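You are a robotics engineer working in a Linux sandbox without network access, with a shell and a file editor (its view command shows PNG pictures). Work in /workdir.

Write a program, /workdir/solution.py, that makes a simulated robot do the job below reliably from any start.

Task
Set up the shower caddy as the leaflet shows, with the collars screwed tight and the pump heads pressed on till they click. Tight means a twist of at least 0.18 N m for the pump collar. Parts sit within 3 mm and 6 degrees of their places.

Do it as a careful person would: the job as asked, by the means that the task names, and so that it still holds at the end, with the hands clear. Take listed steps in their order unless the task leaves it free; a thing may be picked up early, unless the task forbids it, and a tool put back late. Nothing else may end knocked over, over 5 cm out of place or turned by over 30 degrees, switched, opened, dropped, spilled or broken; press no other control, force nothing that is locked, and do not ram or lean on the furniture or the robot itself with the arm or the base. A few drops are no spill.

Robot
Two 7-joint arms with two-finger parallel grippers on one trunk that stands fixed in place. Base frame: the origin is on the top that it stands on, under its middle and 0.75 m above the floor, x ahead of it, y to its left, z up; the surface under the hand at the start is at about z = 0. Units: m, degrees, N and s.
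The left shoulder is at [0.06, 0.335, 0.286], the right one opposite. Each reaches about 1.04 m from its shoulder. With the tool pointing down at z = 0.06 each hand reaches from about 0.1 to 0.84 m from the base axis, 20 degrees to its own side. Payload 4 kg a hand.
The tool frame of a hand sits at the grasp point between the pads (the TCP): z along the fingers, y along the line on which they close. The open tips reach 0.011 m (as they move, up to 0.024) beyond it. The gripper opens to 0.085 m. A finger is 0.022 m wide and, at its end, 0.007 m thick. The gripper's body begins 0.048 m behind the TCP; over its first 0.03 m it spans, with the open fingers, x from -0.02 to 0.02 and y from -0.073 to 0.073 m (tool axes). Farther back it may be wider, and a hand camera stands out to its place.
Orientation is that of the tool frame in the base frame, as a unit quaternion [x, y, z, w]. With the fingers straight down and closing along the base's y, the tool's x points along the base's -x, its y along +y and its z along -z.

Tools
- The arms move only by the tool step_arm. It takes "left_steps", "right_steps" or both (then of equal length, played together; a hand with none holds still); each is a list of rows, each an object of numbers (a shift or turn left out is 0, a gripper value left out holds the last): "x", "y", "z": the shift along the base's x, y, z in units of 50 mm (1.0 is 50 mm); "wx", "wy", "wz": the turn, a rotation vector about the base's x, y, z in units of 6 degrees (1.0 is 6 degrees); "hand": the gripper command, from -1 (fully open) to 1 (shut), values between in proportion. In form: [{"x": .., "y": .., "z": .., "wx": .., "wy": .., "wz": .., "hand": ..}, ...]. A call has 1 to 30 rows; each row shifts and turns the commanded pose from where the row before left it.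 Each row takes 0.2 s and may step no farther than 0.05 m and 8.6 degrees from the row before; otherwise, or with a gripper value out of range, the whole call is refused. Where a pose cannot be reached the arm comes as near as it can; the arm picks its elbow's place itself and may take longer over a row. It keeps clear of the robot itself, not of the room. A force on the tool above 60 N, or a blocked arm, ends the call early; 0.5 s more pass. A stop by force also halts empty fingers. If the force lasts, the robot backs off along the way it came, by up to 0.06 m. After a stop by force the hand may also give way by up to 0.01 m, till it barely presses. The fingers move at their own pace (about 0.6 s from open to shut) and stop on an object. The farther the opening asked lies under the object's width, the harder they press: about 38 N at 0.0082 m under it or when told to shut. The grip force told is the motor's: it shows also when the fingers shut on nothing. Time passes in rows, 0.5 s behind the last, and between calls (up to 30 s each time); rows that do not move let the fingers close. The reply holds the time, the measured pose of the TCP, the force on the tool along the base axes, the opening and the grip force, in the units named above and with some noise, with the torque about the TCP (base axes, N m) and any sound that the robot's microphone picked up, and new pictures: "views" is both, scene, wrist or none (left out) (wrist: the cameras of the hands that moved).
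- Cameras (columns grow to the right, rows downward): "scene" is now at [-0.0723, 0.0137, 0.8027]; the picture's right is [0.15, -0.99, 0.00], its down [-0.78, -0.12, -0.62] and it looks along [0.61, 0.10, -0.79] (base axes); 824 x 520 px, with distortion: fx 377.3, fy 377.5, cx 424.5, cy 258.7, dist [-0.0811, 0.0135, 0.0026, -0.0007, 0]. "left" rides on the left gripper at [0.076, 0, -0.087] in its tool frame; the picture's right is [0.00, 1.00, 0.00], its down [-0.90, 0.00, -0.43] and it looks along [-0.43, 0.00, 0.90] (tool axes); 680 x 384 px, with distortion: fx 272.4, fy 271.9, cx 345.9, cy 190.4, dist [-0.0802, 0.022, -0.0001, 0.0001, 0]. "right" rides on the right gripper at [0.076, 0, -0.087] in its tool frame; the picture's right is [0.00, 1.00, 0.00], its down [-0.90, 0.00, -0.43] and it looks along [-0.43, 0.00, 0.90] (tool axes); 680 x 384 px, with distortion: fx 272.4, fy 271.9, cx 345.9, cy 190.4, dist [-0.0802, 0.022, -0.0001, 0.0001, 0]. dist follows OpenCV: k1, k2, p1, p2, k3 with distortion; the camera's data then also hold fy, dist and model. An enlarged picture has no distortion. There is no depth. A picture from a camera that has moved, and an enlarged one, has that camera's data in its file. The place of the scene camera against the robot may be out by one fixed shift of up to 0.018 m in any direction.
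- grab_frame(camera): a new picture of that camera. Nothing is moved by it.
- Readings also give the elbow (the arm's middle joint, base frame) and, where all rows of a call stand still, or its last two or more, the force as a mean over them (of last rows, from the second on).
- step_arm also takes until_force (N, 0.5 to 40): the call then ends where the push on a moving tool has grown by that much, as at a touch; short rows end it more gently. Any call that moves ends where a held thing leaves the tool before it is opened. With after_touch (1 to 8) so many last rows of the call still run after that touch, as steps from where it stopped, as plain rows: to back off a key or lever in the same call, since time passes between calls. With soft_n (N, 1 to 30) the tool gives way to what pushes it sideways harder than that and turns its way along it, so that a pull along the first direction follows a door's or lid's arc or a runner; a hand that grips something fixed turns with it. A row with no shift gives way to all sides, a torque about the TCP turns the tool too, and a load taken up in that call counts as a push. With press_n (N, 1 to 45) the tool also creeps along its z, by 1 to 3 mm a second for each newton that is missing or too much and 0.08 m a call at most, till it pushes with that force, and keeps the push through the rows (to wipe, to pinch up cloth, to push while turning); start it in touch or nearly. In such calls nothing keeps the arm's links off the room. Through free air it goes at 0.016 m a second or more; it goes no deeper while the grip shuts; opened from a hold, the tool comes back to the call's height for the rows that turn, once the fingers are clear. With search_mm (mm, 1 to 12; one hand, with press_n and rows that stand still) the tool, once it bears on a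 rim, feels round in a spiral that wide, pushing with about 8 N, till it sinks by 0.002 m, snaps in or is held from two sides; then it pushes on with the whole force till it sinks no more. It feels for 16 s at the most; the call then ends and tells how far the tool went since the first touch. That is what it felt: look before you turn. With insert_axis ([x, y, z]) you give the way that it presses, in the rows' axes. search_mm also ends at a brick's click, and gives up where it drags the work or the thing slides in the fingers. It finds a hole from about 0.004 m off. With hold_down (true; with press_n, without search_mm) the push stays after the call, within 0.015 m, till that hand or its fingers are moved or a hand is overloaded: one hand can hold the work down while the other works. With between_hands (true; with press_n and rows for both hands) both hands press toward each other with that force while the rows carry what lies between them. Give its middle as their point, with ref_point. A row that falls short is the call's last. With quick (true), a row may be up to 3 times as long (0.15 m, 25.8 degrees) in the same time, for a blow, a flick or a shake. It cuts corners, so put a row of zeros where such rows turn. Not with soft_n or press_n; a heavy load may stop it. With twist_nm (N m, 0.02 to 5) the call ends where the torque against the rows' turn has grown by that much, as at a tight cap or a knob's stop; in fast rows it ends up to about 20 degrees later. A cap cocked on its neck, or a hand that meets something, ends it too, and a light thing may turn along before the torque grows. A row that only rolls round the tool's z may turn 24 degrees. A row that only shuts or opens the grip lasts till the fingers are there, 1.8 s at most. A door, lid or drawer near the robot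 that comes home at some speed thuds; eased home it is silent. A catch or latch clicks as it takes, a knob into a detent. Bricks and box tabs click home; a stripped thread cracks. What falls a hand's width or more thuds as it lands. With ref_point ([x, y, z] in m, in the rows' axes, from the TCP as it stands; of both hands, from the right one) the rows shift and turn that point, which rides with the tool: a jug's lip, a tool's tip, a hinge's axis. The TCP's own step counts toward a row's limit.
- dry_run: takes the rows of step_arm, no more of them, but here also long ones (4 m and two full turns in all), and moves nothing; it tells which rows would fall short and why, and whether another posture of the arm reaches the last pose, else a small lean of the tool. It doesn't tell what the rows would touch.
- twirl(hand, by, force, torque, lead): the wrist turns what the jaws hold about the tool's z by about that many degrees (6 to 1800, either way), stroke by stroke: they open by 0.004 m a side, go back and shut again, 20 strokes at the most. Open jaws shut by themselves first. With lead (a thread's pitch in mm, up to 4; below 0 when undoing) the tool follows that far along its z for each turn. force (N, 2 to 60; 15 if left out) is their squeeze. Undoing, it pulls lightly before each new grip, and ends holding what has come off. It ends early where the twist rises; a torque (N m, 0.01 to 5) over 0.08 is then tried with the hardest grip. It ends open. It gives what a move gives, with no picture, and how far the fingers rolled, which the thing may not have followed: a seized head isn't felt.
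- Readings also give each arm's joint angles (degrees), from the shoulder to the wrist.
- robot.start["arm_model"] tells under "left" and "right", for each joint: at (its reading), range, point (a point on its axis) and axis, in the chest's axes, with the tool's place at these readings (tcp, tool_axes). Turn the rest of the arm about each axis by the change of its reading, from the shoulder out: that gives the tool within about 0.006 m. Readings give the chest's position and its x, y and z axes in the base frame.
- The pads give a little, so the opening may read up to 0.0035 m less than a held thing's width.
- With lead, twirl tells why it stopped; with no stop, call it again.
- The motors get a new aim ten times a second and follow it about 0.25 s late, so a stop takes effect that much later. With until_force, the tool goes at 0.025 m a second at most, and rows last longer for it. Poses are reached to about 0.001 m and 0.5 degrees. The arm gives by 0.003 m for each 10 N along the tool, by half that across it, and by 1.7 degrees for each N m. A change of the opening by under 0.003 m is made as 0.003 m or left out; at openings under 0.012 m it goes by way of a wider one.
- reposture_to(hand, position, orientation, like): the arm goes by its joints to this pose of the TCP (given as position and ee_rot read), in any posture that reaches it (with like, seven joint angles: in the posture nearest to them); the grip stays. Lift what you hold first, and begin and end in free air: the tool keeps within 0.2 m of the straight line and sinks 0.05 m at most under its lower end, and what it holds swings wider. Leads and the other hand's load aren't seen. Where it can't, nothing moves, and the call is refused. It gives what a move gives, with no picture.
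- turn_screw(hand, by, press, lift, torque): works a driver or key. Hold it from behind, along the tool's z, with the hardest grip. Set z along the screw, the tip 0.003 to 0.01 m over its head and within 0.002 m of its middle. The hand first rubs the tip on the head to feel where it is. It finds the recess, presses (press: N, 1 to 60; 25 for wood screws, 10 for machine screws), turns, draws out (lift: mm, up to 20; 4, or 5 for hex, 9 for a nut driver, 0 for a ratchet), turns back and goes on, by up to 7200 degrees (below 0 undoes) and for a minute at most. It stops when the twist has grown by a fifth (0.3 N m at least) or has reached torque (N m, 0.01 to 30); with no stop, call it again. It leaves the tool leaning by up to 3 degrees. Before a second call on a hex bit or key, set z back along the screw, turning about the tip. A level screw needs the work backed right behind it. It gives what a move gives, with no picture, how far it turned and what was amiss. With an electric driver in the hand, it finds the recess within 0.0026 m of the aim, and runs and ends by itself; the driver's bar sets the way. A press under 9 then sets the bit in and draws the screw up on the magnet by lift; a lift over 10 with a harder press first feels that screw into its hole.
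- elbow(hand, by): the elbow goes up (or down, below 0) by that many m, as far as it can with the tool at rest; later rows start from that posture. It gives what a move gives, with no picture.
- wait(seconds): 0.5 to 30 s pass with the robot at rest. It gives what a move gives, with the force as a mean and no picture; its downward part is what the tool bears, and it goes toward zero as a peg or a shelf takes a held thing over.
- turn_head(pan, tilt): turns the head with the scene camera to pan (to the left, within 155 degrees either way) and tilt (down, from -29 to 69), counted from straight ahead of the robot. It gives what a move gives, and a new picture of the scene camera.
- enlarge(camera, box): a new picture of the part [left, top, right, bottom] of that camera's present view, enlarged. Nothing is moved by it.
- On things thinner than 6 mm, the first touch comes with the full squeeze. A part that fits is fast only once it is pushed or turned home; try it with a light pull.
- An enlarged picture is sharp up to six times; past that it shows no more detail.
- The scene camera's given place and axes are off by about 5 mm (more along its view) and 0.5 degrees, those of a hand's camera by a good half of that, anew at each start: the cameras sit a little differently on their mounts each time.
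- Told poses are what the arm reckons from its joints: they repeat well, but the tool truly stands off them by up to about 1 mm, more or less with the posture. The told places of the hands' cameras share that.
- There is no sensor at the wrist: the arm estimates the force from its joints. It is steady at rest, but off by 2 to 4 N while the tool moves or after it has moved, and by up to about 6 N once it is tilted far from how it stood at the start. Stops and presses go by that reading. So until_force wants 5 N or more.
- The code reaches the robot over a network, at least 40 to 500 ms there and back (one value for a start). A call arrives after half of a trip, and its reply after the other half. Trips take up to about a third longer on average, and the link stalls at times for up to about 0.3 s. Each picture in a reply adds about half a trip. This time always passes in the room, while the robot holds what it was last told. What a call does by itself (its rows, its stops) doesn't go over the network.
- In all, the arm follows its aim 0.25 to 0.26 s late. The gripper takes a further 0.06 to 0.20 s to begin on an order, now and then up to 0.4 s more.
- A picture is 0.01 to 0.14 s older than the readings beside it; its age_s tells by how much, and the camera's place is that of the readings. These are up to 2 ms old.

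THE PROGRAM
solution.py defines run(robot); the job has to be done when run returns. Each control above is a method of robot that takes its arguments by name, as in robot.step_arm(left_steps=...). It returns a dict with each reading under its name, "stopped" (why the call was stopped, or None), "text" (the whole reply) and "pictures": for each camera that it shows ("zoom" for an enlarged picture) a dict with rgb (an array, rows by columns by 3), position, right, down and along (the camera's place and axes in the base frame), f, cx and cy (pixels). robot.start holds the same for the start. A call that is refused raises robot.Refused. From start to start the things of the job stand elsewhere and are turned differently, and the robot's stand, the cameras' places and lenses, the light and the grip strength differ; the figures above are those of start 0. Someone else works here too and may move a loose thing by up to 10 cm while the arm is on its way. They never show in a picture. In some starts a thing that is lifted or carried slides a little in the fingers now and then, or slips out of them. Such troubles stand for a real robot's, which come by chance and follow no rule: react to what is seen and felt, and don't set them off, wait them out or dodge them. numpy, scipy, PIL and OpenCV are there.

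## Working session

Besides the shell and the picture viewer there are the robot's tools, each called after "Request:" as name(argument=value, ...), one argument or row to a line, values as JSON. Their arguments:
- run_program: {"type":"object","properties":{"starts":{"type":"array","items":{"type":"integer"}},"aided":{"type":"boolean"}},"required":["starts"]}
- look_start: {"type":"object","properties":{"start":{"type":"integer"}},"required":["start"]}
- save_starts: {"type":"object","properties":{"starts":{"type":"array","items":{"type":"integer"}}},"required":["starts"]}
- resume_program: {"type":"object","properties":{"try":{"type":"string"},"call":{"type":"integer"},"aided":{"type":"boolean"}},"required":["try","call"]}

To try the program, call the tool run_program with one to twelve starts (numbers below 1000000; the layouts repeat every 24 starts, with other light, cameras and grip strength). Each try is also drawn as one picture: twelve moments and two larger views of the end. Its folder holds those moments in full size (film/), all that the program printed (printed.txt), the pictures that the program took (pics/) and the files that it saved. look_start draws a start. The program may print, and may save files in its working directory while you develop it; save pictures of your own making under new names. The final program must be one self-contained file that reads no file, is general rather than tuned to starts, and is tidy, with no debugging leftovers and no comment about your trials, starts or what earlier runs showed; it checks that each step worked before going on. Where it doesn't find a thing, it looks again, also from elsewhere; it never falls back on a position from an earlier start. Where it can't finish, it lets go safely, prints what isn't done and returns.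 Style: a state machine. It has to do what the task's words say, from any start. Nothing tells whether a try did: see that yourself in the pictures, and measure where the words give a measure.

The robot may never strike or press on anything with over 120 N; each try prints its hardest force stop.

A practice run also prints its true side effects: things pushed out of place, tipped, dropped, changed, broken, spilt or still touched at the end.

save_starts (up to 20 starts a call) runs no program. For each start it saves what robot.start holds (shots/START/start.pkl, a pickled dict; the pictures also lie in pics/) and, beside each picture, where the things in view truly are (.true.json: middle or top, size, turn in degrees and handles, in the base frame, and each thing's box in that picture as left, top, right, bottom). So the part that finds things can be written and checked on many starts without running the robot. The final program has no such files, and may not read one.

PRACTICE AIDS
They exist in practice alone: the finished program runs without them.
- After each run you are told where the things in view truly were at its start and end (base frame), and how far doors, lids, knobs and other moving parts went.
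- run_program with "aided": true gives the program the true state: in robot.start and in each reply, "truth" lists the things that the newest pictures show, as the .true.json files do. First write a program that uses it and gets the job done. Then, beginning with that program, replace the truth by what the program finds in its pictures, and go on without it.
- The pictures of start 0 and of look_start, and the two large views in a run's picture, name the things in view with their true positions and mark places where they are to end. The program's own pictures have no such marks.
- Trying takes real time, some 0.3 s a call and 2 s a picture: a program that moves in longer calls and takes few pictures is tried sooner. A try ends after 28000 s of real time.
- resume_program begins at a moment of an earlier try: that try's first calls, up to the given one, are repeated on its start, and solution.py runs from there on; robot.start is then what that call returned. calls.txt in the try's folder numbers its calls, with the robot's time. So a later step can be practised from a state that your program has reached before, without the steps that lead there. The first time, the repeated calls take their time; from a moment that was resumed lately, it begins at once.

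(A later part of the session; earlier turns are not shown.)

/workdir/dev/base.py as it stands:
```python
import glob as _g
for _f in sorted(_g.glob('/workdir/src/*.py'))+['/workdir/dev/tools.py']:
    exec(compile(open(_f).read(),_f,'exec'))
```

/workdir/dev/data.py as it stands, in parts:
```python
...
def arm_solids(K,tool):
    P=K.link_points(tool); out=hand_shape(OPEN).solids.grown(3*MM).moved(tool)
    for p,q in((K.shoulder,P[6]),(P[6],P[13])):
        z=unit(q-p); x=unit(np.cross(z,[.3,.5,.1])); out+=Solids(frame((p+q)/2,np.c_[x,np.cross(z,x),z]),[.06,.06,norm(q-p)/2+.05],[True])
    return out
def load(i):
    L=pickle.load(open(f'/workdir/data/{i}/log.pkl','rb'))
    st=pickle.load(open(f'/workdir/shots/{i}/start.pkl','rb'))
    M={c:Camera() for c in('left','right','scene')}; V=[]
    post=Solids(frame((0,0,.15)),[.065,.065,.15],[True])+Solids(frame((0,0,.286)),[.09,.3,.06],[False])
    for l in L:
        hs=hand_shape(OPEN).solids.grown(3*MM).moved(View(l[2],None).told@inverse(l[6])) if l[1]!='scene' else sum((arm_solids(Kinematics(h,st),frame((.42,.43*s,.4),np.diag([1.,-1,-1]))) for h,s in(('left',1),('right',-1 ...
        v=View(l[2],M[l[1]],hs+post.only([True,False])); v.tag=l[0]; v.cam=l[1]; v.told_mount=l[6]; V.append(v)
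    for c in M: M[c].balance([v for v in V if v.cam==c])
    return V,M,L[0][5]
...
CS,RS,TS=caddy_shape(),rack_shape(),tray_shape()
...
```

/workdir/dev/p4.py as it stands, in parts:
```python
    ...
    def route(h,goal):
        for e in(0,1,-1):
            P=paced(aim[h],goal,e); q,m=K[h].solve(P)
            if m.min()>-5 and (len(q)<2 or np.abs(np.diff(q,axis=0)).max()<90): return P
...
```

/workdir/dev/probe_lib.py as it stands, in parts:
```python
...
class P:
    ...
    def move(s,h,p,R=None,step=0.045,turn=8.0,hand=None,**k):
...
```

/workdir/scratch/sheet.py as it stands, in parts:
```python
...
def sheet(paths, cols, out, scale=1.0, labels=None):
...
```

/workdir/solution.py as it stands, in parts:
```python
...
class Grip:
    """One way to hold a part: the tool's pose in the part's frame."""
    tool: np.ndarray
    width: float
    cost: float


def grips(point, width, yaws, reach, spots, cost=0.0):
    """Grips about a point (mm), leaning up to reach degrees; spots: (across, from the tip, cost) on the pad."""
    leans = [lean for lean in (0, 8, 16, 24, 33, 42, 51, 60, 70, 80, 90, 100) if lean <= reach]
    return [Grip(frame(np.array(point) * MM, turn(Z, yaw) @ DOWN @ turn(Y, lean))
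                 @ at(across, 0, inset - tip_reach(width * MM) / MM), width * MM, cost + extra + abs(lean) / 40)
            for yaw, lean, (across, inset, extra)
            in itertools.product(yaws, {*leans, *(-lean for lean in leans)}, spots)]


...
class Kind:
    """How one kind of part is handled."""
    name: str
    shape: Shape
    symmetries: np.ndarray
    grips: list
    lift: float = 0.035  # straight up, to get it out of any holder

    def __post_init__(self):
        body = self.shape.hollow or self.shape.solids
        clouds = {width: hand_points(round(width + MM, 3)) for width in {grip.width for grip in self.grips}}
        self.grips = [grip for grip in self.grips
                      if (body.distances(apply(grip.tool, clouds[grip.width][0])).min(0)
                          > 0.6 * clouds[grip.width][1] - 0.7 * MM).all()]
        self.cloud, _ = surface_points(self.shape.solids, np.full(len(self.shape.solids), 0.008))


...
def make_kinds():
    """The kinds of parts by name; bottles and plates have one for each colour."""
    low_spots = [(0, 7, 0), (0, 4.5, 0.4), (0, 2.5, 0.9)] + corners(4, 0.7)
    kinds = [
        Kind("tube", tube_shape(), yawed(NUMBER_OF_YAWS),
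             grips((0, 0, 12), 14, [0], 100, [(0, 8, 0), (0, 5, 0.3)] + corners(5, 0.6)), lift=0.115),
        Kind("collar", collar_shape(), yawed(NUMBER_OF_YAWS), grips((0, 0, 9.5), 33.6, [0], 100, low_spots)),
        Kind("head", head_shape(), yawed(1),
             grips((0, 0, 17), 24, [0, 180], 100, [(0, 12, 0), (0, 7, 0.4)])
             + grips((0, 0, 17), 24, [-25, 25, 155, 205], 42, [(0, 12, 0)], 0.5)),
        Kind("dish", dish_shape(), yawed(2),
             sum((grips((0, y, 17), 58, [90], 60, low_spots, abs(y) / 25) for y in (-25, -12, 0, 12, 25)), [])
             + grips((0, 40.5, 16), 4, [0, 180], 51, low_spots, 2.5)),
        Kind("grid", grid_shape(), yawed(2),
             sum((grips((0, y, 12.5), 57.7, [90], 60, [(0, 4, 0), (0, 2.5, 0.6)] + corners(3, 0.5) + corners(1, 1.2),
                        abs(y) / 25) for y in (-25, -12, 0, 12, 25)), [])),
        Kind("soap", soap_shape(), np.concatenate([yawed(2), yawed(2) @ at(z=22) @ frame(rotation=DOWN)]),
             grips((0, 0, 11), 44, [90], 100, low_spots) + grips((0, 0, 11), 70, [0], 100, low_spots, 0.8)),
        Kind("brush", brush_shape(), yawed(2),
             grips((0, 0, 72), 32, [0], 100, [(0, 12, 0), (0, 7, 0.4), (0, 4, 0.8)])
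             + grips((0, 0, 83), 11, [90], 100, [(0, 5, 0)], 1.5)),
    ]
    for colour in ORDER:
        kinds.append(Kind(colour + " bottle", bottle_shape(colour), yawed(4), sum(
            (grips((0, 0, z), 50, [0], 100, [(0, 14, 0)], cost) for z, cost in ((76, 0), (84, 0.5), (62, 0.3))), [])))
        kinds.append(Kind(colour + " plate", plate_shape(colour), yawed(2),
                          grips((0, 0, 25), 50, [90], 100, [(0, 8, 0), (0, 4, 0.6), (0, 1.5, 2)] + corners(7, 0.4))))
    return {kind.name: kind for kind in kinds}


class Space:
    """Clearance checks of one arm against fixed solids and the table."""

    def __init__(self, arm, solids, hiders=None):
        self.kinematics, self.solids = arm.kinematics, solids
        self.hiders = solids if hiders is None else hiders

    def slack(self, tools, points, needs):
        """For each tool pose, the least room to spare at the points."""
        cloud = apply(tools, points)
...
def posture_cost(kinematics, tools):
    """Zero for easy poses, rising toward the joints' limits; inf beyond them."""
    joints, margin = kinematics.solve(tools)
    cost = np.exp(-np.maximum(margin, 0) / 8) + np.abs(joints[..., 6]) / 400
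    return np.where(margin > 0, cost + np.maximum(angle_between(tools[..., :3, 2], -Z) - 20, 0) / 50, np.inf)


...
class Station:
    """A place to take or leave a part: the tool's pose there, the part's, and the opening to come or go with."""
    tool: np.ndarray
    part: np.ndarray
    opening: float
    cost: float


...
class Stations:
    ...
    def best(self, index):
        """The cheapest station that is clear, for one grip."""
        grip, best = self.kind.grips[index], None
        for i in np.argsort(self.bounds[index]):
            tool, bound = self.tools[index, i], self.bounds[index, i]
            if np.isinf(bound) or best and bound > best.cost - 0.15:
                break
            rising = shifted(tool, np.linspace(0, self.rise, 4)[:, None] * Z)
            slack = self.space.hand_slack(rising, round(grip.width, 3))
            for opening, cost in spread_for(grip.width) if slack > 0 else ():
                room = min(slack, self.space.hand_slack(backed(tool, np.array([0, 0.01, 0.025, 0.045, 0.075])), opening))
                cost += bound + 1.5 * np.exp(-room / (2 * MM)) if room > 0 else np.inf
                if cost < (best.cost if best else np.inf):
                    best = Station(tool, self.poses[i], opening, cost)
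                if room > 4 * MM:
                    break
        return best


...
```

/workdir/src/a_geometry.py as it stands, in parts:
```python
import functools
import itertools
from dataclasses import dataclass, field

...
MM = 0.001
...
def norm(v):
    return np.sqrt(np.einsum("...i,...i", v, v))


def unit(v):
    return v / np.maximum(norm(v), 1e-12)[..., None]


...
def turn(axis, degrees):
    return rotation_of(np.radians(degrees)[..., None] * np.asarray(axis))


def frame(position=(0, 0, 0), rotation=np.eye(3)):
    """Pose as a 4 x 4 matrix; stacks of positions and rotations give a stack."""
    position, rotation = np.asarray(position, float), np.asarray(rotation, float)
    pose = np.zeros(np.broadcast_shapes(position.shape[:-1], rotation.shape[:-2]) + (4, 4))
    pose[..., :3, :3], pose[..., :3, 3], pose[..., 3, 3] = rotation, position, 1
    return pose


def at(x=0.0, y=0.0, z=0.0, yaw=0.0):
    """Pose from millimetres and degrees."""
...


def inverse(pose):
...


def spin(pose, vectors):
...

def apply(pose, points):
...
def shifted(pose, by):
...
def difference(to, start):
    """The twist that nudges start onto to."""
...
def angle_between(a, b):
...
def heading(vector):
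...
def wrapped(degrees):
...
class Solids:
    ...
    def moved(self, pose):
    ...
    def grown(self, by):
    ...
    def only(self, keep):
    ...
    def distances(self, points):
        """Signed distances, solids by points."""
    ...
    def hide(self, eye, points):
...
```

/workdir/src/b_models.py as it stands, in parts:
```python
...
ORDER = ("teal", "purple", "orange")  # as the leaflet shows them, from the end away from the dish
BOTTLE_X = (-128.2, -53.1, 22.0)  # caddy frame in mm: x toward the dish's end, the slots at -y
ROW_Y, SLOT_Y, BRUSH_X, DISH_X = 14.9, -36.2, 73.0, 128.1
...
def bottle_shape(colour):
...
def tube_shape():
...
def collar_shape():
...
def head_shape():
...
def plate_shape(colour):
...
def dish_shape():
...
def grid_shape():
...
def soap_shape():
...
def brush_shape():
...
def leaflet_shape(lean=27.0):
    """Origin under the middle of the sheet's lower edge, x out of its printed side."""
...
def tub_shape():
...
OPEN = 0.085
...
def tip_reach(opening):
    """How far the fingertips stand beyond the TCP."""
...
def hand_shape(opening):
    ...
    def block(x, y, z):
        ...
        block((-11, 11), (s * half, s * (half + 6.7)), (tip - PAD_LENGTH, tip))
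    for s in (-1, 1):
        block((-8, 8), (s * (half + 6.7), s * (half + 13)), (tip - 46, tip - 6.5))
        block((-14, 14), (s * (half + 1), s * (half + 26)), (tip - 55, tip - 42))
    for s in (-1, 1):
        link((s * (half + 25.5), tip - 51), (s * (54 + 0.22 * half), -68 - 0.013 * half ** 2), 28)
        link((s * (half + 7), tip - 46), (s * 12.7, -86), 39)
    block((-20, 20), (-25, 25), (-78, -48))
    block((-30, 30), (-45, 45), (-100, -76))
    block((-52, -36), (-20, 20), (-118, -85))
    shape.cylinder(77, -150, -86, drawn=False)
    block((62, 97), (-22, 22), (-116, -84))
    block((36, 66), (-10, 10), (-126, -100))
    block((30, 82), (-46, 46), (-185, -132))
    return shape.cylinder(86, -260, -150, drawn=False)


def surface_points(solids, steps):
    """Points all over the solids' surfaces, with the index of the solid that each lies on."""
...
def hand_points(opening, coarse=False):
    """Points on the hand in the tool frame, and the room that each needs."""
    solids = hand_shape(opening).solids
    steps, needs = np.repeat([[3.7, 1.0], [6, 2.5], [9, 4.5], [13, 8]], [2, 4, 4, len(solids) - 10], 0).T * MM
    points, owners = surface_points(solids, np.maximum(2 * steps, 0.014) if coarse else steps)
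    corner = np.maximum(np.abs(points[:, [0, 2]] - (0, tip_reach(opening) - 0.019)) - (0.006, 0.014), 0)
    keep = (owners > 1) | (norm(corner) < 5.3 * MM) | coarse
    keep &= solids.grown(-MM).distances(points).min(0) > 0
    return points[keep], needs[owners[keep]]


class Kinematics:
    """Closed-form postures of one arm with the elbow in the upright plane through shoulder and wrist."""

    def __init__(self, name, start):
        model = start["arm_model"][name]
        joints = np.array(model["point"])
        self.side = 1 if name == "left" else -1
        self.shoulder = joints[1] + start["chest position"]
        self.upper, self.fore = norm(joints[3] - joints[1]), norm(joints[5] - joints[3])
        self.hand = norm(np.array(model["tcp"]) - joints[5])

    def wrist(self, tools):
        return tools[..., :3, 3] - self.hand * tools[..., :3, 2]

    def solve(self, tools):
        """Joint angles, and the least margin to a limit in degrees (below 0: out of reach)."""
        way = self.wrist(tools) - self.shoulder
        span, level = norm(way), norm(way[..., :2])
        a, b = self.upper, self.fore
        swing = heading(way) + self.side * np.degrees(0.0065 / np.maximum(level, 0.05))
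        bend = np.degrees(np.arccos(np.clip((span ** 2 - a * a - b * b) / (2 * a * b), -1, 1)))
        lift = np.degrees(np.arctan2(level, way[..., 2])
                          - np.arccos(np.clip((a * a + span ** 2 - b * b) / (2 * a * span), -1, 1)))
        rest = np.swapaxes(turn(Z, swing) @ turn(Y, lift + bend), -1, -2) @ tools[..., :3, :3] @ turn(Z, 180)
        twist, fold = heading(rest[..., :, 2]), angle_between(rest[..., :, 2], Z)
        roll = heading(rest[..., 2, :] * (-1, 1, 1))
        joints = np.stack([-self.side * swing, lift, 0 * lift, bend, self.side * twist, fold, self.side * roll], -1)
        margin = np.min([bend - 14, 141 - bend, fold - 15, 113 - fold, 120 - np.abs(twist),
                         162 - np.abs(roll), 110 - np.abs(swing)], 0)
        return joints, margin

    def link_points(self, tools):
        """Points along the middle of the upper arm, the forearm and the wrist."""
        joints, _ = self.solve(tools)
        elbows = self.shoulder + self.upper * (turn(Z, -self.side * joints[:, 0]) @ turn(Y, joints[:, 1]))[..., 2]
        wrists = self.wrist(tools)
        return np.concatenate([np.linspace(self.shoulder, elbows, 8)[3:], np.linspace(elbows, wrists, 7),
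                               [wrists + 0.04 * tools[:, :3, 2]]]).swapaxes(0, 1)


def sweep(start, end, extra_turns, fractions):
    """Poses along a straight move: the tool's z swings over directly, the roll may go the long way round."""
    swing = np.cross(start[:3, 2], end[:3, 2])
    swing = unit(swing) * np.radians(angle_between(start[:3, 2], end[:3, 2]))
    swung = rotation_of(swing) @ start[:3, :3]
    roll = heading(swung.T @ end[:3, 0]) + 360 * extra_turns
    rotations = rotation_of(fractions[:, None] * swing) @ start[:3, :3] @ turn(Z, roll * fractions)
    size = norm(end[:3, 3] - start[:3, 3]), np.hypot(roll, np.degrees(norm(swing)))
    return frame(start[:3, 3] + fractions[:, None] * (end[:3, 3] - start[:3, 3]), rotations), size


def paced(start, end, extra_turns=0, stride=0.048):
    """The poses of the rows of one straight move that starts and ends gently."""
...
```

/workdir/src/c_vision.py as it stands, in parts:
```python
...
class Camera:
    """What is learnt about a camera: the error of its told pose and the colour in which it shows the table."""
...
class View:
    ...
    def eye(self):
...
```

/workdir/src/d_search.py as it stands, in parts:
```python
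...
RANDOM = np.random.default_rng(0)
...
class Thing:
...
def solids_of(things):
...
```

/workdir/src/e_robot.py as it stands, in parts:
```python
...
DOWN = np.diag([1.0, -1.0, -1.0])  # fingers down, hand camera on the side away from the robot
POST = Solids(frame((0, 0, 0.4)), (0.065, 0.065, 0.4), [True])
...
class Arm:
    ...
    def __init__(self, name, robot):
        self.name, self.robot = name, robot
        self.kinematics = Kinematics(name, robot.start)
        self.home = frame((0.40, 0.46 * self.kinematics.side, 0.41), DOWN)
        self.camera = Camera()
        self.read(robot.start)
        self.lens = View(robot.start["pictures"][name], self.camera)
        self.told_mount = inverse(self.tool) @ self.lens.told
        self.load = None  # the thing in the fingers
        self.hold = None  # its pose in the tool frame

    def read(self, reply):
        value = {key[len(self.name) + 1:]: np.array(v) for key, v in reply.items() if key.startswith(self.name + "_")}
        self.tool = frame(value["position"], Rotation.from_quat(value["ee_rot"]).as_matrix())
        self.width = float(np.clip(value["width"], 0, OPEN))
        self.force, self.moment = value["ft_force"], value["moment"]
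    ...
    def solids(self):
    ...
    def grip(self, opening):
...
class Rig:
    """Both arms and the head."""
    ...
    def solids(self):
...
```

```bash
cd /workdir && export OMP_NUM_THREADS=1
cat > dev/d6.py <<'EOF'
exec(open('/workdir/dev/data.py').read())
ims=[];lab=[]
for a in sys.argv[1:]:
    i,h,k=a.split(':'); V,M,T=load(int(i)); v=[v for v in V if v.cam[0]==h and v.tag=='board'][int(k)]
    ims.append(cv2.resize(v.rgb[...,::-1],(520,300),interpolation=cv2.INTER_AREA)); lab.append(a)
sheet(ims,3,'scratch/o.png',1,lab)
EOF
python3 dev/d6.py 0:r:0 8:r:0 12:r:0 15:r:0 16:r:0 19:r:0 0:l:1 15:l:0 19:l:1
```

```text
Traceback (most recent call last):
  File "/workdir/dev/d6.py", line 4, in <module>
    i,h,k=a.split(':'); V,M,T=load(int(i)); v=[v for v in V if v.cam[0]==h and v.tag=='board'][int(k)]
                              ~~~~^^^^^^^^
  File "<string>", line 21, in load
  File "<string>", line 21, in <genexpr>
  File "<string>", line 11, in arm_solids
  File "/workdir/src/b_models.py", line 217, in link_points
    elbows = self.shoulder + self.upper * (turn(Z, -self.side * joints[:, 0]) @ turn(Y, joints[:, 1]))[..., 2]
                                                                ~~~~~~^^^^^^
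IndexError: too many indices for array: array is 1-dimensional, but 2 were indexed
```

```bash
cd /workdir && export OMP_NUM_THREADS=1; sed -i 's/P=K.link_points(tool); out/P=K.link_points(tool[None])[0]; out/; s/((K.shoulder,P\[6\]),(P\[6\],P\[13\]))/((K.shoulder,P[4]),(P[4],P[11]))/' dev/data.py; python3 dev/d6.py 0:r:0 8:r:0 12:r:0 15:r:0 16:r:0 19:r:0 0:l:1 15:l:0 19:l:1 && echo ok
```

```text
ok
```

View /workdir/scratch/o.png

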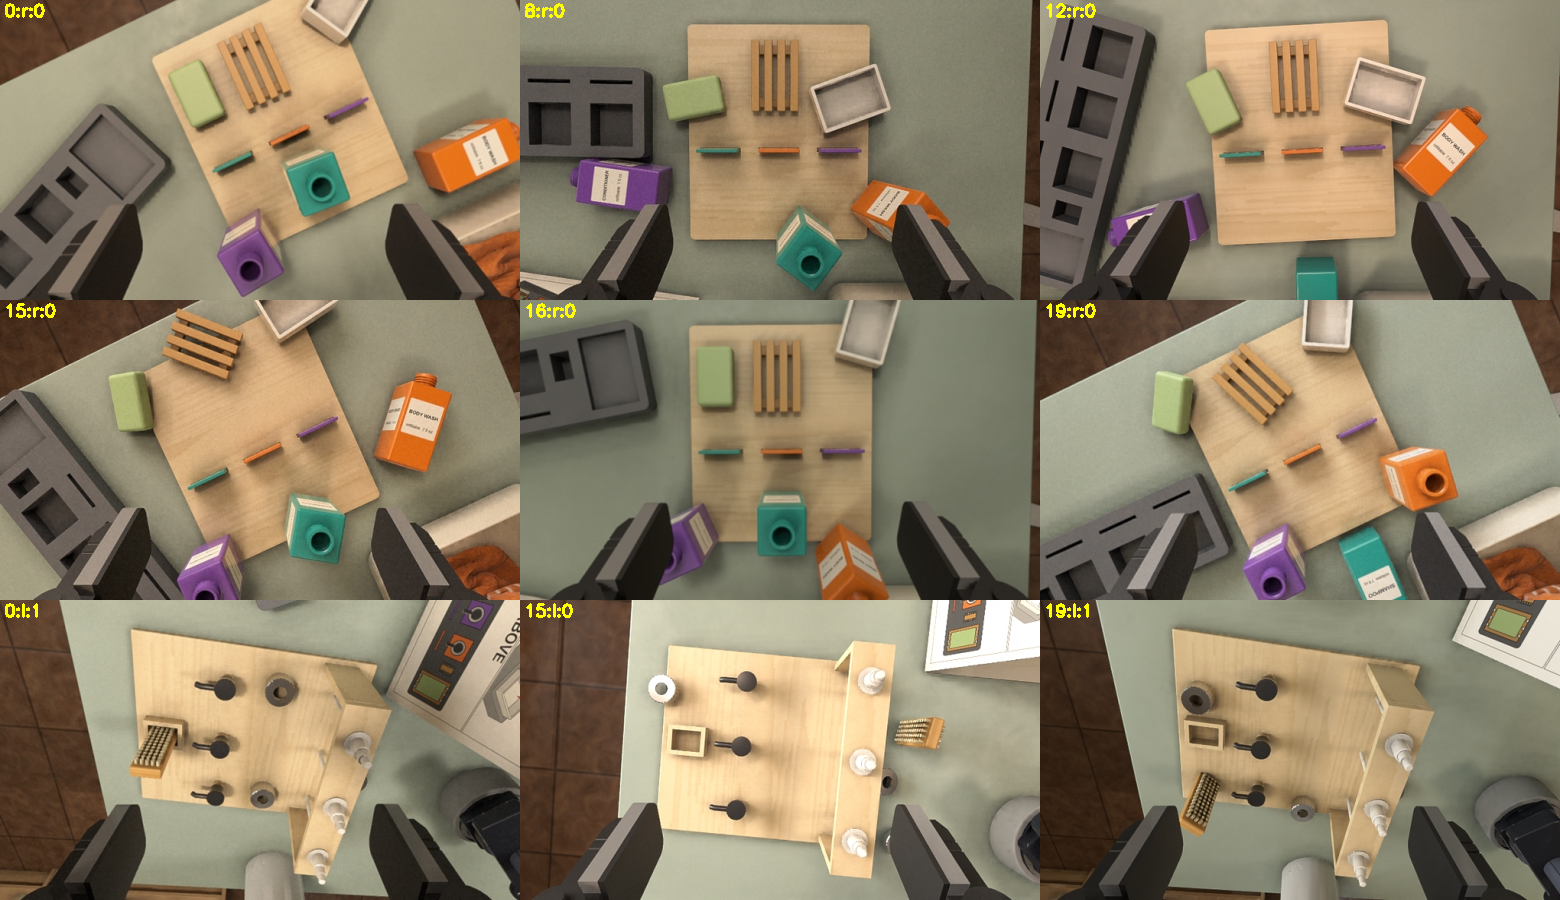

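```bash
cd /workdir && df -h . | tail -1; du -sh runs; ls runs/010_start14/pics | head -8; cat runs/010_start14/pics/003*.json; python3 - <<'EOF'
s=open('src/b_models.py').read()
a=s.index('class Kinematics:'); b=s.index('def sweep(')
s=s[:a]+'''class Kinematics:
    """The joints of one arm, from the robot's own model of it."""

    def __init__(self, name, start, tool):
        model = start["arm_model"][name]
        self.side, self.tool = 1 if name == "left" else -1, tool
        self.points, self.axes = np.array(model["point"]) + start["chest position"], unit(np.array(model["axis"]))
        self.readings, self.ranges = np.array(model["at"]), np.array(model["range"]).T
        self.shoulder, elbow, wrist = self.points[[1, 3, 5]]
        self.upper, self.fore, self.hand = norm(elbow - self.shoulder), norm(wrist - elbow), norm(tool[:3, 3] - wrist)

    def wrist(self, tools):
        return tools[..., :3, 3] - self.hand * tools[..., :3, 2]

    def solve(self, tools):
        """Joint angles with the elbow at its highest, and the least margin to a limit (below 0: out of reach)."""
        way = self.wrist(tools) - self.shoulder
        span, level = norm(way), norm(way[..., :2])
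        a, b = self.upper, self.fore
        swing = heading(way) + self.side * np.degrees(0.0065 / np.maximum(level, 0.05))
        bend = np.degrees(np.arccos(np.clip((span ** 2 - a * a - b * b) / (2 * a * b), -1, 1)))
        lift = np.degrees(np.arctan2(level, way[..., 2])
                          - np.arccos(np.clip((a * a + span ** 2 - b * b) / (2 * a * span), -1, 1)))
        rest = np.swapaxes(turn(Z, swing) @ turn(Y, lift + bend), -1, -2) @ tools[..., :3, :3] @ turn(Z, 180)
        twist, fold = heading(rest[..., :, 2]), angle_between(rest[..., :, 2], Z)
        roll = twist + heading(rest[..., 2, :] * (-1, 1, 1))
        through = np.abs(twist) > 90  # the wrist is bent the other way
        twist = wrapped(twist + 180 * through) * np.minimum(fold / 45, 1)
        roll = wrapped(roll - twist)
        joints = [-self.side * swing, lift, 0 * lift, bend, self.side * twist, fold * (1 - 2 * through), self.side * roll]
        return np.stack(joints, -1), np.min([bend - 10, 142 - bend, 114 - fold, 168 - np.abs(roll)], 0)

    def elbows(self, tools):
        joints, _ = self.solve(tools)
        return self.shoulder + self.upper * (turn(Z, -self.side * joints[..., 0]) @ turn(Y, joints[..., 1]))[..., 2]

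    def link_points(self, tools, elbows):
        """Points along the middle of the upper arm, the forearm and the wrist."""
        wrists = self.wrist(tools)
        return np.concatenate([np.linspace(self.shoulder, elbows, 8)[3:], np.linspace(elbows, wrists, 7),
                               [wrists + 0.04 * tools[:, :3, 2]]]).swapaxes(0, 1)

    def track(self, joints, tools):
        """Follow close poses with the least joint motion, as the arm does: the last joints and all elbows, or None."""
        elbows = []
        for tool in [*tools, tools[-1], tools[-1]]:
            turns = turn(self.axes, joints - self.readings)
            hinges = frame(self.points - np.einsum("nij,nj->ni", turns, self.points), turns)
            chain = np.array(list(itertools.accumulate(hinges, np.matmul)))
            points, axes = apply(chain, self.points[:, None])[:, 0], spin(chain, self.axes[:, None])[:, 0]
            pose = chain[-1] @ self.tool
            error, free = difference(tool, pose), np.ones(7, bool)
            jacobian = np.c_[np.cross(axes, pose[:3, 3] - points), axes].T
            for _ in range(2):
                part = jacobian * free
                step = np.degrees(part.T @ np.linalg.solve(part @ part.T + 1e-5 * np.eye(6), error))
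                free &= (joints + step > self.ranges[0] + 2) & (joints + step < self.ranges[1] - 2)
            if np.abs(step).max() > 25 or norm(error[:3]) > 0.03 or norm(error[3:]) > 0.2:
                return None
            joints = joints + step * free
            elbows.append(points[3])
        elbows = np.array(elbows[1:-1])
        sunk = (self.elbows(tools) - elbows)[:, 2]
        return (joints, elbows) if norm(error) < 0.004 and sunk.max() < max(sunk[0], 0) + 0.08 else None


'''+s[b:]
open('src/b_models.py','w').write(s)
EOF
```

```text
/dev/vda        252G  2.3G   79G   3% /
793M	runs
000_left.json
000_left.png
000_right.json
000_right.png
000_scene.json
000_scene.png
006_scene.json
006_scene.pngcat: 'runs/010_start14/pics/003*.json': No such file or directory
```

```bash
cd /workdir && python3 - <<'EOF'
s=open('src/b_models.py').read()
s=s.replace("np.repeat([[3.7, 1.0], [6, 2.5], [9, 4.5], [13, 8]], [2, 4, 4, len(solids) - 10], 0).T * MM","np.repeat([[3.7, 1], [5, 2.5], [7, 4.5], [9, 7.5], [15, 14]], [2, 4, 4, 6, 2], 0).T * MM")
s=s.replace('''    keep = (owners > 1) | (norm(corner) < 5.3 * MM) | coarse
    keep &= solids.grown(-MM).distances(points).min(0) > 0
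''','''    keep = (owners > 1) | (norm(corner) < 5.3 * MM) | coarse
    keep &= solids.grown(-MM).distances(points).min(0) > 0
''')
s=s.replace('''    block((-30, 30), (-45, 45), (-100, -76))''','''    block((-30, 30), (-45, 45), (-100, -76))''')
open('src/b_models.py','w').write(s)
s=open('src/e_robot.py').read()
s=s.replace('''        self.kinematics = Kinematics(name, robot.start)
        self.home = frame((0.40, 0.46 * self.kinematics.side, 0.41), DOWN)
        self.camera = Camera()
        self.read(robot.start)
        self.lens''','''        self.load = None  # the thing in the fingers
        self.hold = None  # its pose in the tool frame
        self.read(robot.start)
        self.kinematics = Kinematics(name, robot.start, self.tool)
        self.home = frame((0.40, 0.46 * self.kinematics.side, 0.41), DOWN)
        self.camera = Camera()
        self.lens''').replace('''        self.told_mount = inverse(self.tool) @ self.lens.told
        self.load = None  # the thing in the fingers
        self.hold = None  # its pose in the tool frame
''','''        self.told_mount = inverse(self.tool) @ self.lens.told
''')
open('src/e_robot.py','w').write(s)
s=open('src/a_geometry.py').read()
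s=s.replace("import functools\nimport itertools","import functools\nimport heapq\nimport itertools")
open('src/a_geometry.py','w').write(s)
EOF
cat > src/f_planning.py <<'EOF'


# ------------------------------------------------------------------ planning

BACK_OFF = 0.075  # the straight way along the fingers before a grasp and after letting go
LEANS = (0, 8, 16, 24, 33, 42, 51, 60, 70, 80, 90, 100, 112, 125, 138)
TIGHTEST = 0.6  # the least share of the room that each part of the hand should have


def yawed(count):
    return frame(rotation=turn(Z, np.arange(count) * 360 / count))


def backed(tools, by=BACK_OFF):
    return shifted(tools, -np.asarray(by)[..., None] * tools[..., :3, 2])


def raised(tools, by):
    return shifted(tools, np.asarray(by)[..., None] * Z)


@dataclass
class Grip:
    """One way to hold a part: the tool's pose in the part's frame."""
    tool: np.ndarray
    width: float
    cost: float


def grips(point, width, yaws, reach, spots, cost=0.0):
    """Grips about a point (mm), leaning up to reach degrees; spots: (across, from the tip, cost) on the pad."""
    leans = sorted({sign * lean for lean in LEANS for sign in (-1, 1) if lean <= reach})
    return [Grip(frame(np.array(point) * MM, turn(Z, yaw) @ DOWN @ turn(Y, lean))
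                 @ at(across, 0, inset - tip_reach(width * MM) / MM), width * MM, cost + extra + abs(lean) / 60)
            for yaw, lean, (across, inset, extra) in itertools.product(yaws, leans, spots)]


@dataclass
class Kind:
    """How one kind of part is handled."""
    name: str
    shape: Shape
    symmetries: np.ndarray
    grips: list
    lift: float = 0.035  # straight up, to get it out of any holder

    def __post_init__(self):
        body = self.shape.hollow or self.shape.solids
        clouds = {width: hand_points(round(width + MM, 3)) for width in {grip.width for grip in self.grips}}
        self.grips = [grip for grip in self.grips
                      if (body.distances(apply(grip.tool, clouds[grip.width][0])).min(0)
                          > 0.6 * clouds[grip.width][1] - 0.7 * MM).all()]
        self.cloud, _ = surface_points(self.shape.solids, np.full(len(self.shape.solids), 0.008))


def corners(inset, cost):
    return [(across, inset, cost) for across in (-5.5, 5.5)]


def make_kinds():
    """The kinds of parts by name; bottles and plates have one for each colour."""
    low_spots = [(0, 7, 0), (0, 4.5, 0.4), (0, 2.5, 0.9)] + corners(4, 0.7)
    deep_spots = [(0, 14, 0), (0, 4, 0.8), (0, -8, 2)]
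    kinds = [
        Kind("tube", tube_shape(), yawed(24),
             grips((0, 0, 12), 14, [0], 138, [(0, 8, 0), (0, 5, 0.3)] + corners(5, 0.6)), lift=0.115),
        Kind("collar", collar_shape(), yawed(24), grips((0, 0, 9.5), 33.6, [0], 100, low_spots + corners(1, 1.5))),
        Kind("head", head_shape(), yawed(1),
             grips((0, 0, 17), 24, [0, 180], 100, [(0, 12, 0), (0, 7, 0.4)])
             + grips((0, 0, 17), 24, [-25, 25, 155, 205], 42, [(0, 12, 0)], 0.5)),
        Kind("dish", dish_shape(), yawed(2),
             sum((grips((0, y, 17), 58, [90], 60, low_spots, abs(y) / 25) for y in (-25, -12, 0, 12, 25)), [])
             + grips((0, 40.5, 16), 4, [0, 180], 51, low_spots, 2.5)),
        Kind("grid", grid_shape(), yawed(2),
             sum((grips((0, y, 12.5), 57.7, [90], 60, [(0, 4, 0), (0, 2.5, 0.6)] + corners(3, 0.5) + corners(1, 1.2),
                        abs(y) / 25) for y in (-25, -12, 0, 12, 25)), [])),
        Kind("soap", soap_shape(), np.concatenate([yawed(2), yawed(2) @ at(z=22) @ frame(rotation=DOWN)]),
             grips((0, 0, 11), 44, [90], 100, low_spots) + grips((0, 0, 11), 70, [0], 100, low_spots, 0.8)),
        Kind("brush", brush_shape(), yawed(2),
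             grips((0, 0, 74), 32, [0], 138, [(0, 10, 0), (0, 5, 0.4), (0, 0, 1)])
             + grips((0, 0, 45), 32, [0], 138, [(0, 4, 1)]) + grips((0, 0, 83), 11, [90], 100, [(0, 5, 0)], 1.5)),
    ]
    for colour in ORDER:
        kinds.append(Kind(colour + " bottle", bottle_shape(colour), yawed(4), sum(
            (grips((0, 0, z), 50, [0], 138, deep_spots, cost)
             for z, cost in ((76, 0), (84, 0.5), (62, 0.3), (45, 0.6), (20, 1.2))), [])
            + grips((0, 0, 105), 25.2, [0, 22, 45, 68], 100, [(0, 7, 0)] + corners(6, 0), 2)))
        kinds.append(Kind(colour + " plate", plate_shape(colour), yawed(2),
                          grips((0, 0, 25), 50, [90], 100, [(0, 8, 0), (0, 4, 0.6), (0, 1.5, 2)] + corners(7, 0.4))))
    return {kind.name: kind for kind in kinds}


class Space:
    """Clearance checks of one arm against fixed solids and the table."""

    def __init__(self, arm, solids):
        self.kinematics, self.solids = arm.kinematics, solids

    def gaps(self, tools, points):
        """Distances from anything of points that ride with the tool, poses by points."""
        flat = apply(tools, points).reshape(-1, 3)
        gaps = flat[:, 2].copy()
        extents = np.einsum("nij,nj->ni", np.abs(self.solids.poses[:, :3, :3]), self.solids.halves) + 0.03
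        lows, highs = self.solids.poses[:, :3, 3] - extents, self.solids.poses[:, :3, 3] + extents
        near = ((lows < flat.max(0)) & (highs > flat.min(0))).all(1)
        for group in (near & (highs[:, 2] < 0.09), near & (highs[:, 2] >= 0.09)):
            if group.any():
                close = ((flat > lows[group].min(0)) & (flat < highs[group].max(0))).all(1)
                gaps[close] = np.minimum(gaps[close], self.solids.only(group).distances(flat[close]).min(0))
        return gaps.reshape(len(tools), -1)

    def arm_gaps(self, tools, elbows=None):
        points = self.kinematics.link_points(tools, self.kinematics.elbows(tools) if elbows is None else elbows)
        flat = points.reshape(-1, 3)
        gaps = np.minimum(self.solids.distances(flat).min(0, initial=1), flat[:, 2])
        return gaps.reshape(len(tools), -1).min(1) - 0.055

    def room(self, tools, opening):
        """The least room over the poses, as a share of what is needed; the first is tried alone, to fail fast."""
        points, needs = hand_points(opening)
        room = (self.gaps(tools[:1], points) / needs).min()
        if room > TIGHTEST:
            room = min(room, (self.gaps(tools, points) / needs).min(), self.arm_gaps(tools[[0, -1]]).min() / 0.015)
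        return room


def posture_cost(kinematics, tools):
    """Zero for easy poses, rising toward the joints' limits; inf beyond them."""
    joints, margin = kinematics.solve(tools)
    cost = np.exp(-np.maximum(margin, 0) / 8) + np.abs(joints[..., 6]) / 400 + 0.4 * np.exp(-(joints[..., 5] / 15) ** 2)
    return np.where(margin > 0, cost + np.maximum(angle_between(tools[..., :3, 2], -Z) - 20, 0) / 50, np.inf)


@dataclass
class Station:
    """A place to take or leave a part: the tool's pose there, the part's, and the opening to come or go with."""
    tool: np.ndarray
    part: np.ndarray
    opening: float
    cost: float


@dataclass(order=True)
class Plan:
    cost: float
    arm: Arm = field(compare=False)
    grip: Grip = field(compare=False)
    take: Station = field(compare=False)
    leave: Station = field(compare=False)


class Stations:
    """All the tool poses for some grips on a part at some poses, where it has to travel straight up by rise."""

    def __init__(self, space, choices, poses, rise):
        self.space, self.choices, self.poses, self.rise = space, choices, poses, rise
        self.tools = poses @ np.array([grip.tool for grip in choices])[:, None]
        self.bounds = sum(posture_cost(space.kinematics, tools) for tools in
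                          (self.tools, backed(self.tools), raised(self.tools, rise))) / 3
        self.best = functools.lru_cache(maxsize=None)(self.cheapest)

    def cheapest(self, index):
        """The cheapest station that is clear, for one grip."""
        width, best = self.choices[index].width, None
        for i in np.argsort(self.bounds[index]):
            tool, bound = self.tools[index, i], self.bounds[index, i]
            if np.isinf(bound) or best and bound > best.cost - 0.2:
                break
            shut = self.space.room(raised(tool, np.linspace(0, self.rise, 4)), round(width, 3))
            for extra, cost in ((0.016, 0), (0.009, 0.4), (0.005, 1.3)) if shut > TIGHTEST else ():
                opening = round(min(width + extra, OPEN), 3)
                room = min(shut, self.space.room(backed(tool, np.array([0, 0.01, 0.025, 0.045, 0.075])), opening))
                cost += bound + 2.5 * np.exp(1.8 * (TIGHTEST - room)) if room > TIGHTEST else np.inf
                if cost < (best.cost if best else np.inf):
                    best = Station(tool, self.poses[i], opening, cost)
                if room > 0.9 * min(shut, 2):
                    break
        return best


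def transfers(arm, takes, leaves, whim=0.0):
    """Plans for one arm to move a part between two sets of stations, cheapest first; whim varies the order."""
    costs = np.array([grip.cost for grip in takes.choices])
    costs = costs + whim * RANDOM.exponential(size=len(costs))
    bounds = costs + takes.bounds.min(1) + leaves.bounds.min(1)
    ready = []
    for index in np.argsort(bounds)[:np.isfinite(bounds).sum()]:
        while ready and ready[0].cost < bounds[index] + 0.4:
            yield heapq.heappop(ready)
        take = takes.best(index)
        leave = take and leaves.best(index)
        if leave:
            heapq.heappush(ready, Plan(costs[index] + take.cost + leave.cost, arm, takes.choices[index], take, leave))
    yield from sorted(ready)


def dense(start, end, extra_turns=0):
    """Close poses along a straight move."""
    length, angle = sweep(start, end, extra_turns, np.ones(1))[1]
    return sweep(start, end, extra_turns, np.linspace(0, 1, int(length / 0.014 + angle / 6) + 2))[0]


@dataclass
class Route:
    poses: np.ndarray  # one for each row
    joints: np.ndarray  # at its end


def plan_route(space, start, joints, goal, opening, load=np.zeros((0, 3)), tries=40):
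    """A clear way between two poses, as low and direct as can be found; else None."""
    points, needs = hand_points(opening, coarse=True)
    points, needs = np.vstack([points, load]), np.r_[needs, np.full(len(load), 2 * MM)]
    ends = np.array([start, goal])
    spare = np.minimum(np.minimum((space.gaps(ends, points) - needs).min(1), space.arm_gaps(ends)), 0.015)

    def leg(first, joints, last):
        if norm(difference(first, last)) < 1e-4:
            return Route(np.zeros((0, 4, 4)), joints)
        for extra_turns in (0, -np.sign(joints[6]) * space.kinematics.side):
            tools = dense(first, last, extra_turns)
            away = np.array([norm(apply(tools, points[::40]) - apply(end, points[::40])).mean(1) for end in ends])
            wanted = np.minimum((spare[:, None] - 2 * MM + 0.15 * away).min(0), 0.015)
            if len(tools) > 80 or any(((space.gaps(tools[i:i + 8], points) - needs).min(1) < wanted[i:i + 8]).any()
                                      for i in range(0, len(tools), 8)):
                return None
            tracked = space.kinematics.track(joints, tools)
            if tracked:
                clear = (space.arm_gaps(tools, tracked[1]) > wanted).all()
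                return Route(paced(first, last, extra_turns), tracked[0]) if clear else None
        return None

    def up_to(pose, height):
        return raised(pose, max(height - pose[2, 3], 0))

    def detours():
        yield []
        for height in np.arange(min(start[2, 3], goal[2, 3]) + 0.02, 0.46, 0.03):
            yield [up_to(start, height), up_to(goal, height)]
        for _ in range(tries):
            vias = [up_to(backed(end, RANDOM.uniform(0, 0.1)), RANDOM.uniform(0.1, 0.4)) for end in ends]
            middle = (start[:3, 3] + goal[:3, 3]) / 2 + RANDOM.normal(size=3) * 0.08
            level = frame(middle, turn(Z, RANDOM.uniform(0, 360)) @ DOWN)
            yield vias[:1] + [up_to(level, RANDOM.uniform(0.15, 0.4))] * int(RANDOM.integers(2)) + vias[1:]

    for vias in detours():
        stops, legs = [start, *vias, goal], [Route(np.zeros((0, 4, 4)), joints)]
        for first, last in zip(stops, stops[1:]):
            legs.append(leg(first, legs[-1].joints, last))
            if legs[-1] is None:
                break
        else:
            return Route(np.concatenate([route.poses for route in legs]), legs[-1].joints)
    return None


def rehearse(space, plan, kind, entry):
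    """Whether the arm gets through the whole plan from where it is."""
    arm, take, leave = plan.arm, plan.take.tool, plan.leave.tool
    with_part = Space(arm, space.solids + kind.shape.solids.moved(plan.take.part))
    way = plan_route(with_part, arm.tool, arm.joints, backed(take), plan.take.opening)
    lifted = way and space.kinematics.track(
        way.joints, np.concatenate([dense(backed(take), take), dense(take, raised(take, kind.lift))]))
    way = lifted and plan_route(space, raised(take, kind.lift), lifted[0], raised(leave, entry),
                                round(plan.grip.width, 3), apply(inverse(plan.grip.tool), kind.cloud))
    return bool(way and space.kinematics.track(
        way.joints, np.concatenate([dense(raised(leave, entry), leave), dense(leave, backed(leave))])))


def viewpoints(arm, space, hiders, probes, distance, slants, taken=(), variety=0.0):
    """Tool poses for a look at some points, best first, with their costs. taken: camera poses of earlier looks."""
    middle = probes.mean(0)
    angles = np.array(list(itertools.product(range(0, 360, 20), slants, range(0, 360, 60))), float)
    rotations = turn(Z, angles[:, 0]) @ turn(Y, 180 - angles[:, 1]) @ turn(Z, angles[:, 2])
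    cameras = frame(middle - distance * rotations[..., 2], rotations @ turn(X, -8))
    tools = cameras @ inverse(arm.mount)
    cost = posture_cost(arm.kinematics, tools) + norm(tools[:, :3, 3] - arm.tool[:3, 3])
    cost += np.abs(arm.kinematics.solve(tools)[0][:, 6] - arm.joints[6]) / 200
    for pose in taken:
        cost += 4 * np.exp(-(angle_between(middle - cameras[:, :3, 3], middle - pose[:3, 3]) / 25) ** 2)
        cost += variety * np.exp(-(angle_between(cameras[:, :3, 0], pose[:3, 0]) / 70) ** 2)
    cost += np.repeat([8 * hiders.hide(eye, probes).mean() for eye in cameras[::6, :3, 3]], 6)
    points, needs = hand_points(arm.opening, coarse=True)
    for i in np.argsort(cost)[:np.isfinite(cost).sum()]:
        if min((space.gaps(tools[i, None], points) - needs).min(), space.arm_gaps(tools[i, None])[0]) > 0.012:
            yield cost[i], tools[i]
EOF
cat > dev/t4.py <<'EOF'
exec(open('/workdir/dev/data.py').read())
t0=time.time(); K=make_kinds(); print({k:len(v.grips) for k,v in K.items()},len(hand_points(0.05)[0]),len(hand_points(0.05,True)[0]),round(time.time()-t0,1))
class FR:
    def __init__(s,i): s.start=pickle.load(open(f'/workdir/shots/{i}/start.pkl','rb'))
F=8
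seats=[(f'{c} bottle',at(x,ROW_Y,F),.03) for c,x in zip(ORDER,BOTTLE_X)]+[('tube',at(x,ROW_Y,F+111.4),.108) for x in BOTTLE_X]+[('collar',at(x,ROW_Y,F+98),.058) for x in BOTTLE_X]+[('head',at(x,ROW_Y,F+135,-90),.02) for x in BOTTLE_X]+[(f'{c} plate',at(x,SLOT_Y,18),.02) for c,x in zip(ORDER,BOTTLE_X)]+[('dish',at(DISH_X,0,22),.016),('grid',at(DISH_X,0,37),.015),('soap',at(DISH_X,0,52),.01),('brush',at(BRUSH_X,ROW_Y,F),.03)]
for i in map(int,sys.argv[1:]):
    rig=Rig(FR(i)); t0=time.time()
    for a in rig.arms: a.tool=a.home; a.joints=a.kinematics.solve(a.home)[0]
    A=pickle.load(open(f'/workdir/scratch/all{i}.pkl','rb'))
    names=['caddy','rack','tray','leaflet','tub']+['tube']*3+['head']*3+['teal plate','orange plate','purple plate']+[c+' bottle' for c in ORDER]+['soap','dish','grid','brush']+['collar']*3
    sh=dict(caddy=CS,rack=RS,tray=TS,leaflet=leaflet_shape(),tub=tub_shape())
    TH=[Thing(n,sh.get(n) or K[n].shape,None,p) for n,(_,p) in zip(names,A)]; done=set(); msg=''
    for n,seat,entry in seats:
        t=[t for t in TH if t.name==n and t not in done][0]; S=solids_of(o for o in TH if o is not t)+POST; k=K[n]
        SP={a:Space(a,S) for a in rig.arms}
        gen=heapq.merge(*(transfers(a,Stations(SP[a],k.grips,t.pose@k.symmetries,k.lift),Stations(SP[a],k.grips,TH[0].pose@seat@k.symmetries,entry)) for a in rig.arms))
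        nb=0; best=None
        for p in itertools.islice(gen,8):
            if rehearse(SP[p.arm],p,k,entry): best=p; break
            nb+=1
        if best is None: msg+=f' {n}:NONE{nb}(t{angle_between(t.pose[:3,2],Z):.0f})'
        elif best.cost>4.5 or nb or i==22: msg+=f' {n}:{best.arm.name[0]}{best.cost:.1f}/{angle_between(best.grip.tool[:3,2],-Z):.0f}'+'!'*nb
        t.pose=TH[0].pose@seat; done.add(t)
    print(i,msg,round(time.time()-t0),flush=True)
EOF
sed -i 's/P=K.link_points(tool\[None\])\[0\]/P=K.link_points(tool[None],K.elbows(tool[None]))[0]/; s/Kinematics(h,st)/Kinematics(h,st,frame(st[h+"_position"],Rotation.from_quat(st[h+"_ee_rot"]).as_matrix()))/' dev/data.py
export OMP_NUM_THREADS=1 OPENBLAS_NUM_THREADS=1; (python3 dev/t4.py 22 0 1 2 3 4 5 6 7 8 9 10 > scratch/p1.txt 2>&1 & python3 dev/t4.py 11 12 13 14 15 16 17 18 19 20 21 23 > scratch/p2.txt 2>&1; wait); cat scratch/p1.txt; tail -n +2 scratch/p2.txt
```

```text
{'tube': 52, 'collar': 161, 'head': 136, 'dish': 471, 'grid': 434, 'soap': 230, 'brush': 110, 'teal bottle': 415, 'teal plate': 115, 'purple bottle': 415, 'purple plate': 115, 'orange bottle': 415, 'orange plate': 115} 2329 576 0.6
22  teal bottle:r0.3/0 purple bottle:r0.1/0 orange bottle:r0.1/0 tube:r0.1/0 tube:r0.2/8 tube:l0.1/0 collar:l0.7/8 collar:l1.1/8 collar:r1.4/8 head:r0.6/8 head:l0.6/8 head:l0.6/0 teal plate:r1.7/24 purple plate:r1.7/24 orange plate:r1.2/24 dish:r0.6/0 grid:r1.2/0 soap:r0.4/0 brush:l0.7/0 5
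0  orange bottle:NONE0(t90) 5
1  collar:NONE0(t153) purple plate:r3.2/24!!! 6
2  4
3  3
4  4
5  collar:l5.0/42 brush:NONE5(t0) 8
6  teal plate:NONE0(t0) 4
7  collar:r1.1/16! purple plate:r6.0/24 3
8  purple bottle:NONE0(t90) orange plate:NONE0(t0) 4
9  collar:NONE0(t101) brush:l3.4/33!!!!! 3
10  teal plate:NONE0(t0) 5
11  teal plate:NONE0(t0) purple plate:NONE0(t0) orange plate:NONE0(t0) 4
12  teal bottle:NONE0(t90) orange bottle:r5.0/80 6
13  4
14  collar:l5.0/42 4
15  orange bottle:NONE0(t90) collar:r4.5/16! dish:r5.0/42 grid:NONE0(t0) 5
16  brush:l2.0/8!!! 5
17  teal plate:NONE0(t0) purple plate:NONE0(t0) orange plate:NONE0(t0) 3
18  purple bottle:r5.9/80 6
19  teal bottle:r6.4/42 collar:NONE2(t0) teal plate:NONE0(t0) purple plate:NONE0(t0) 7
20  brush:l2.4/0! 4
21  teal plate:NONE0(t0) 6
23  orange bottle:NONE0(t90) teal plate:NONE7(t0) 8
```

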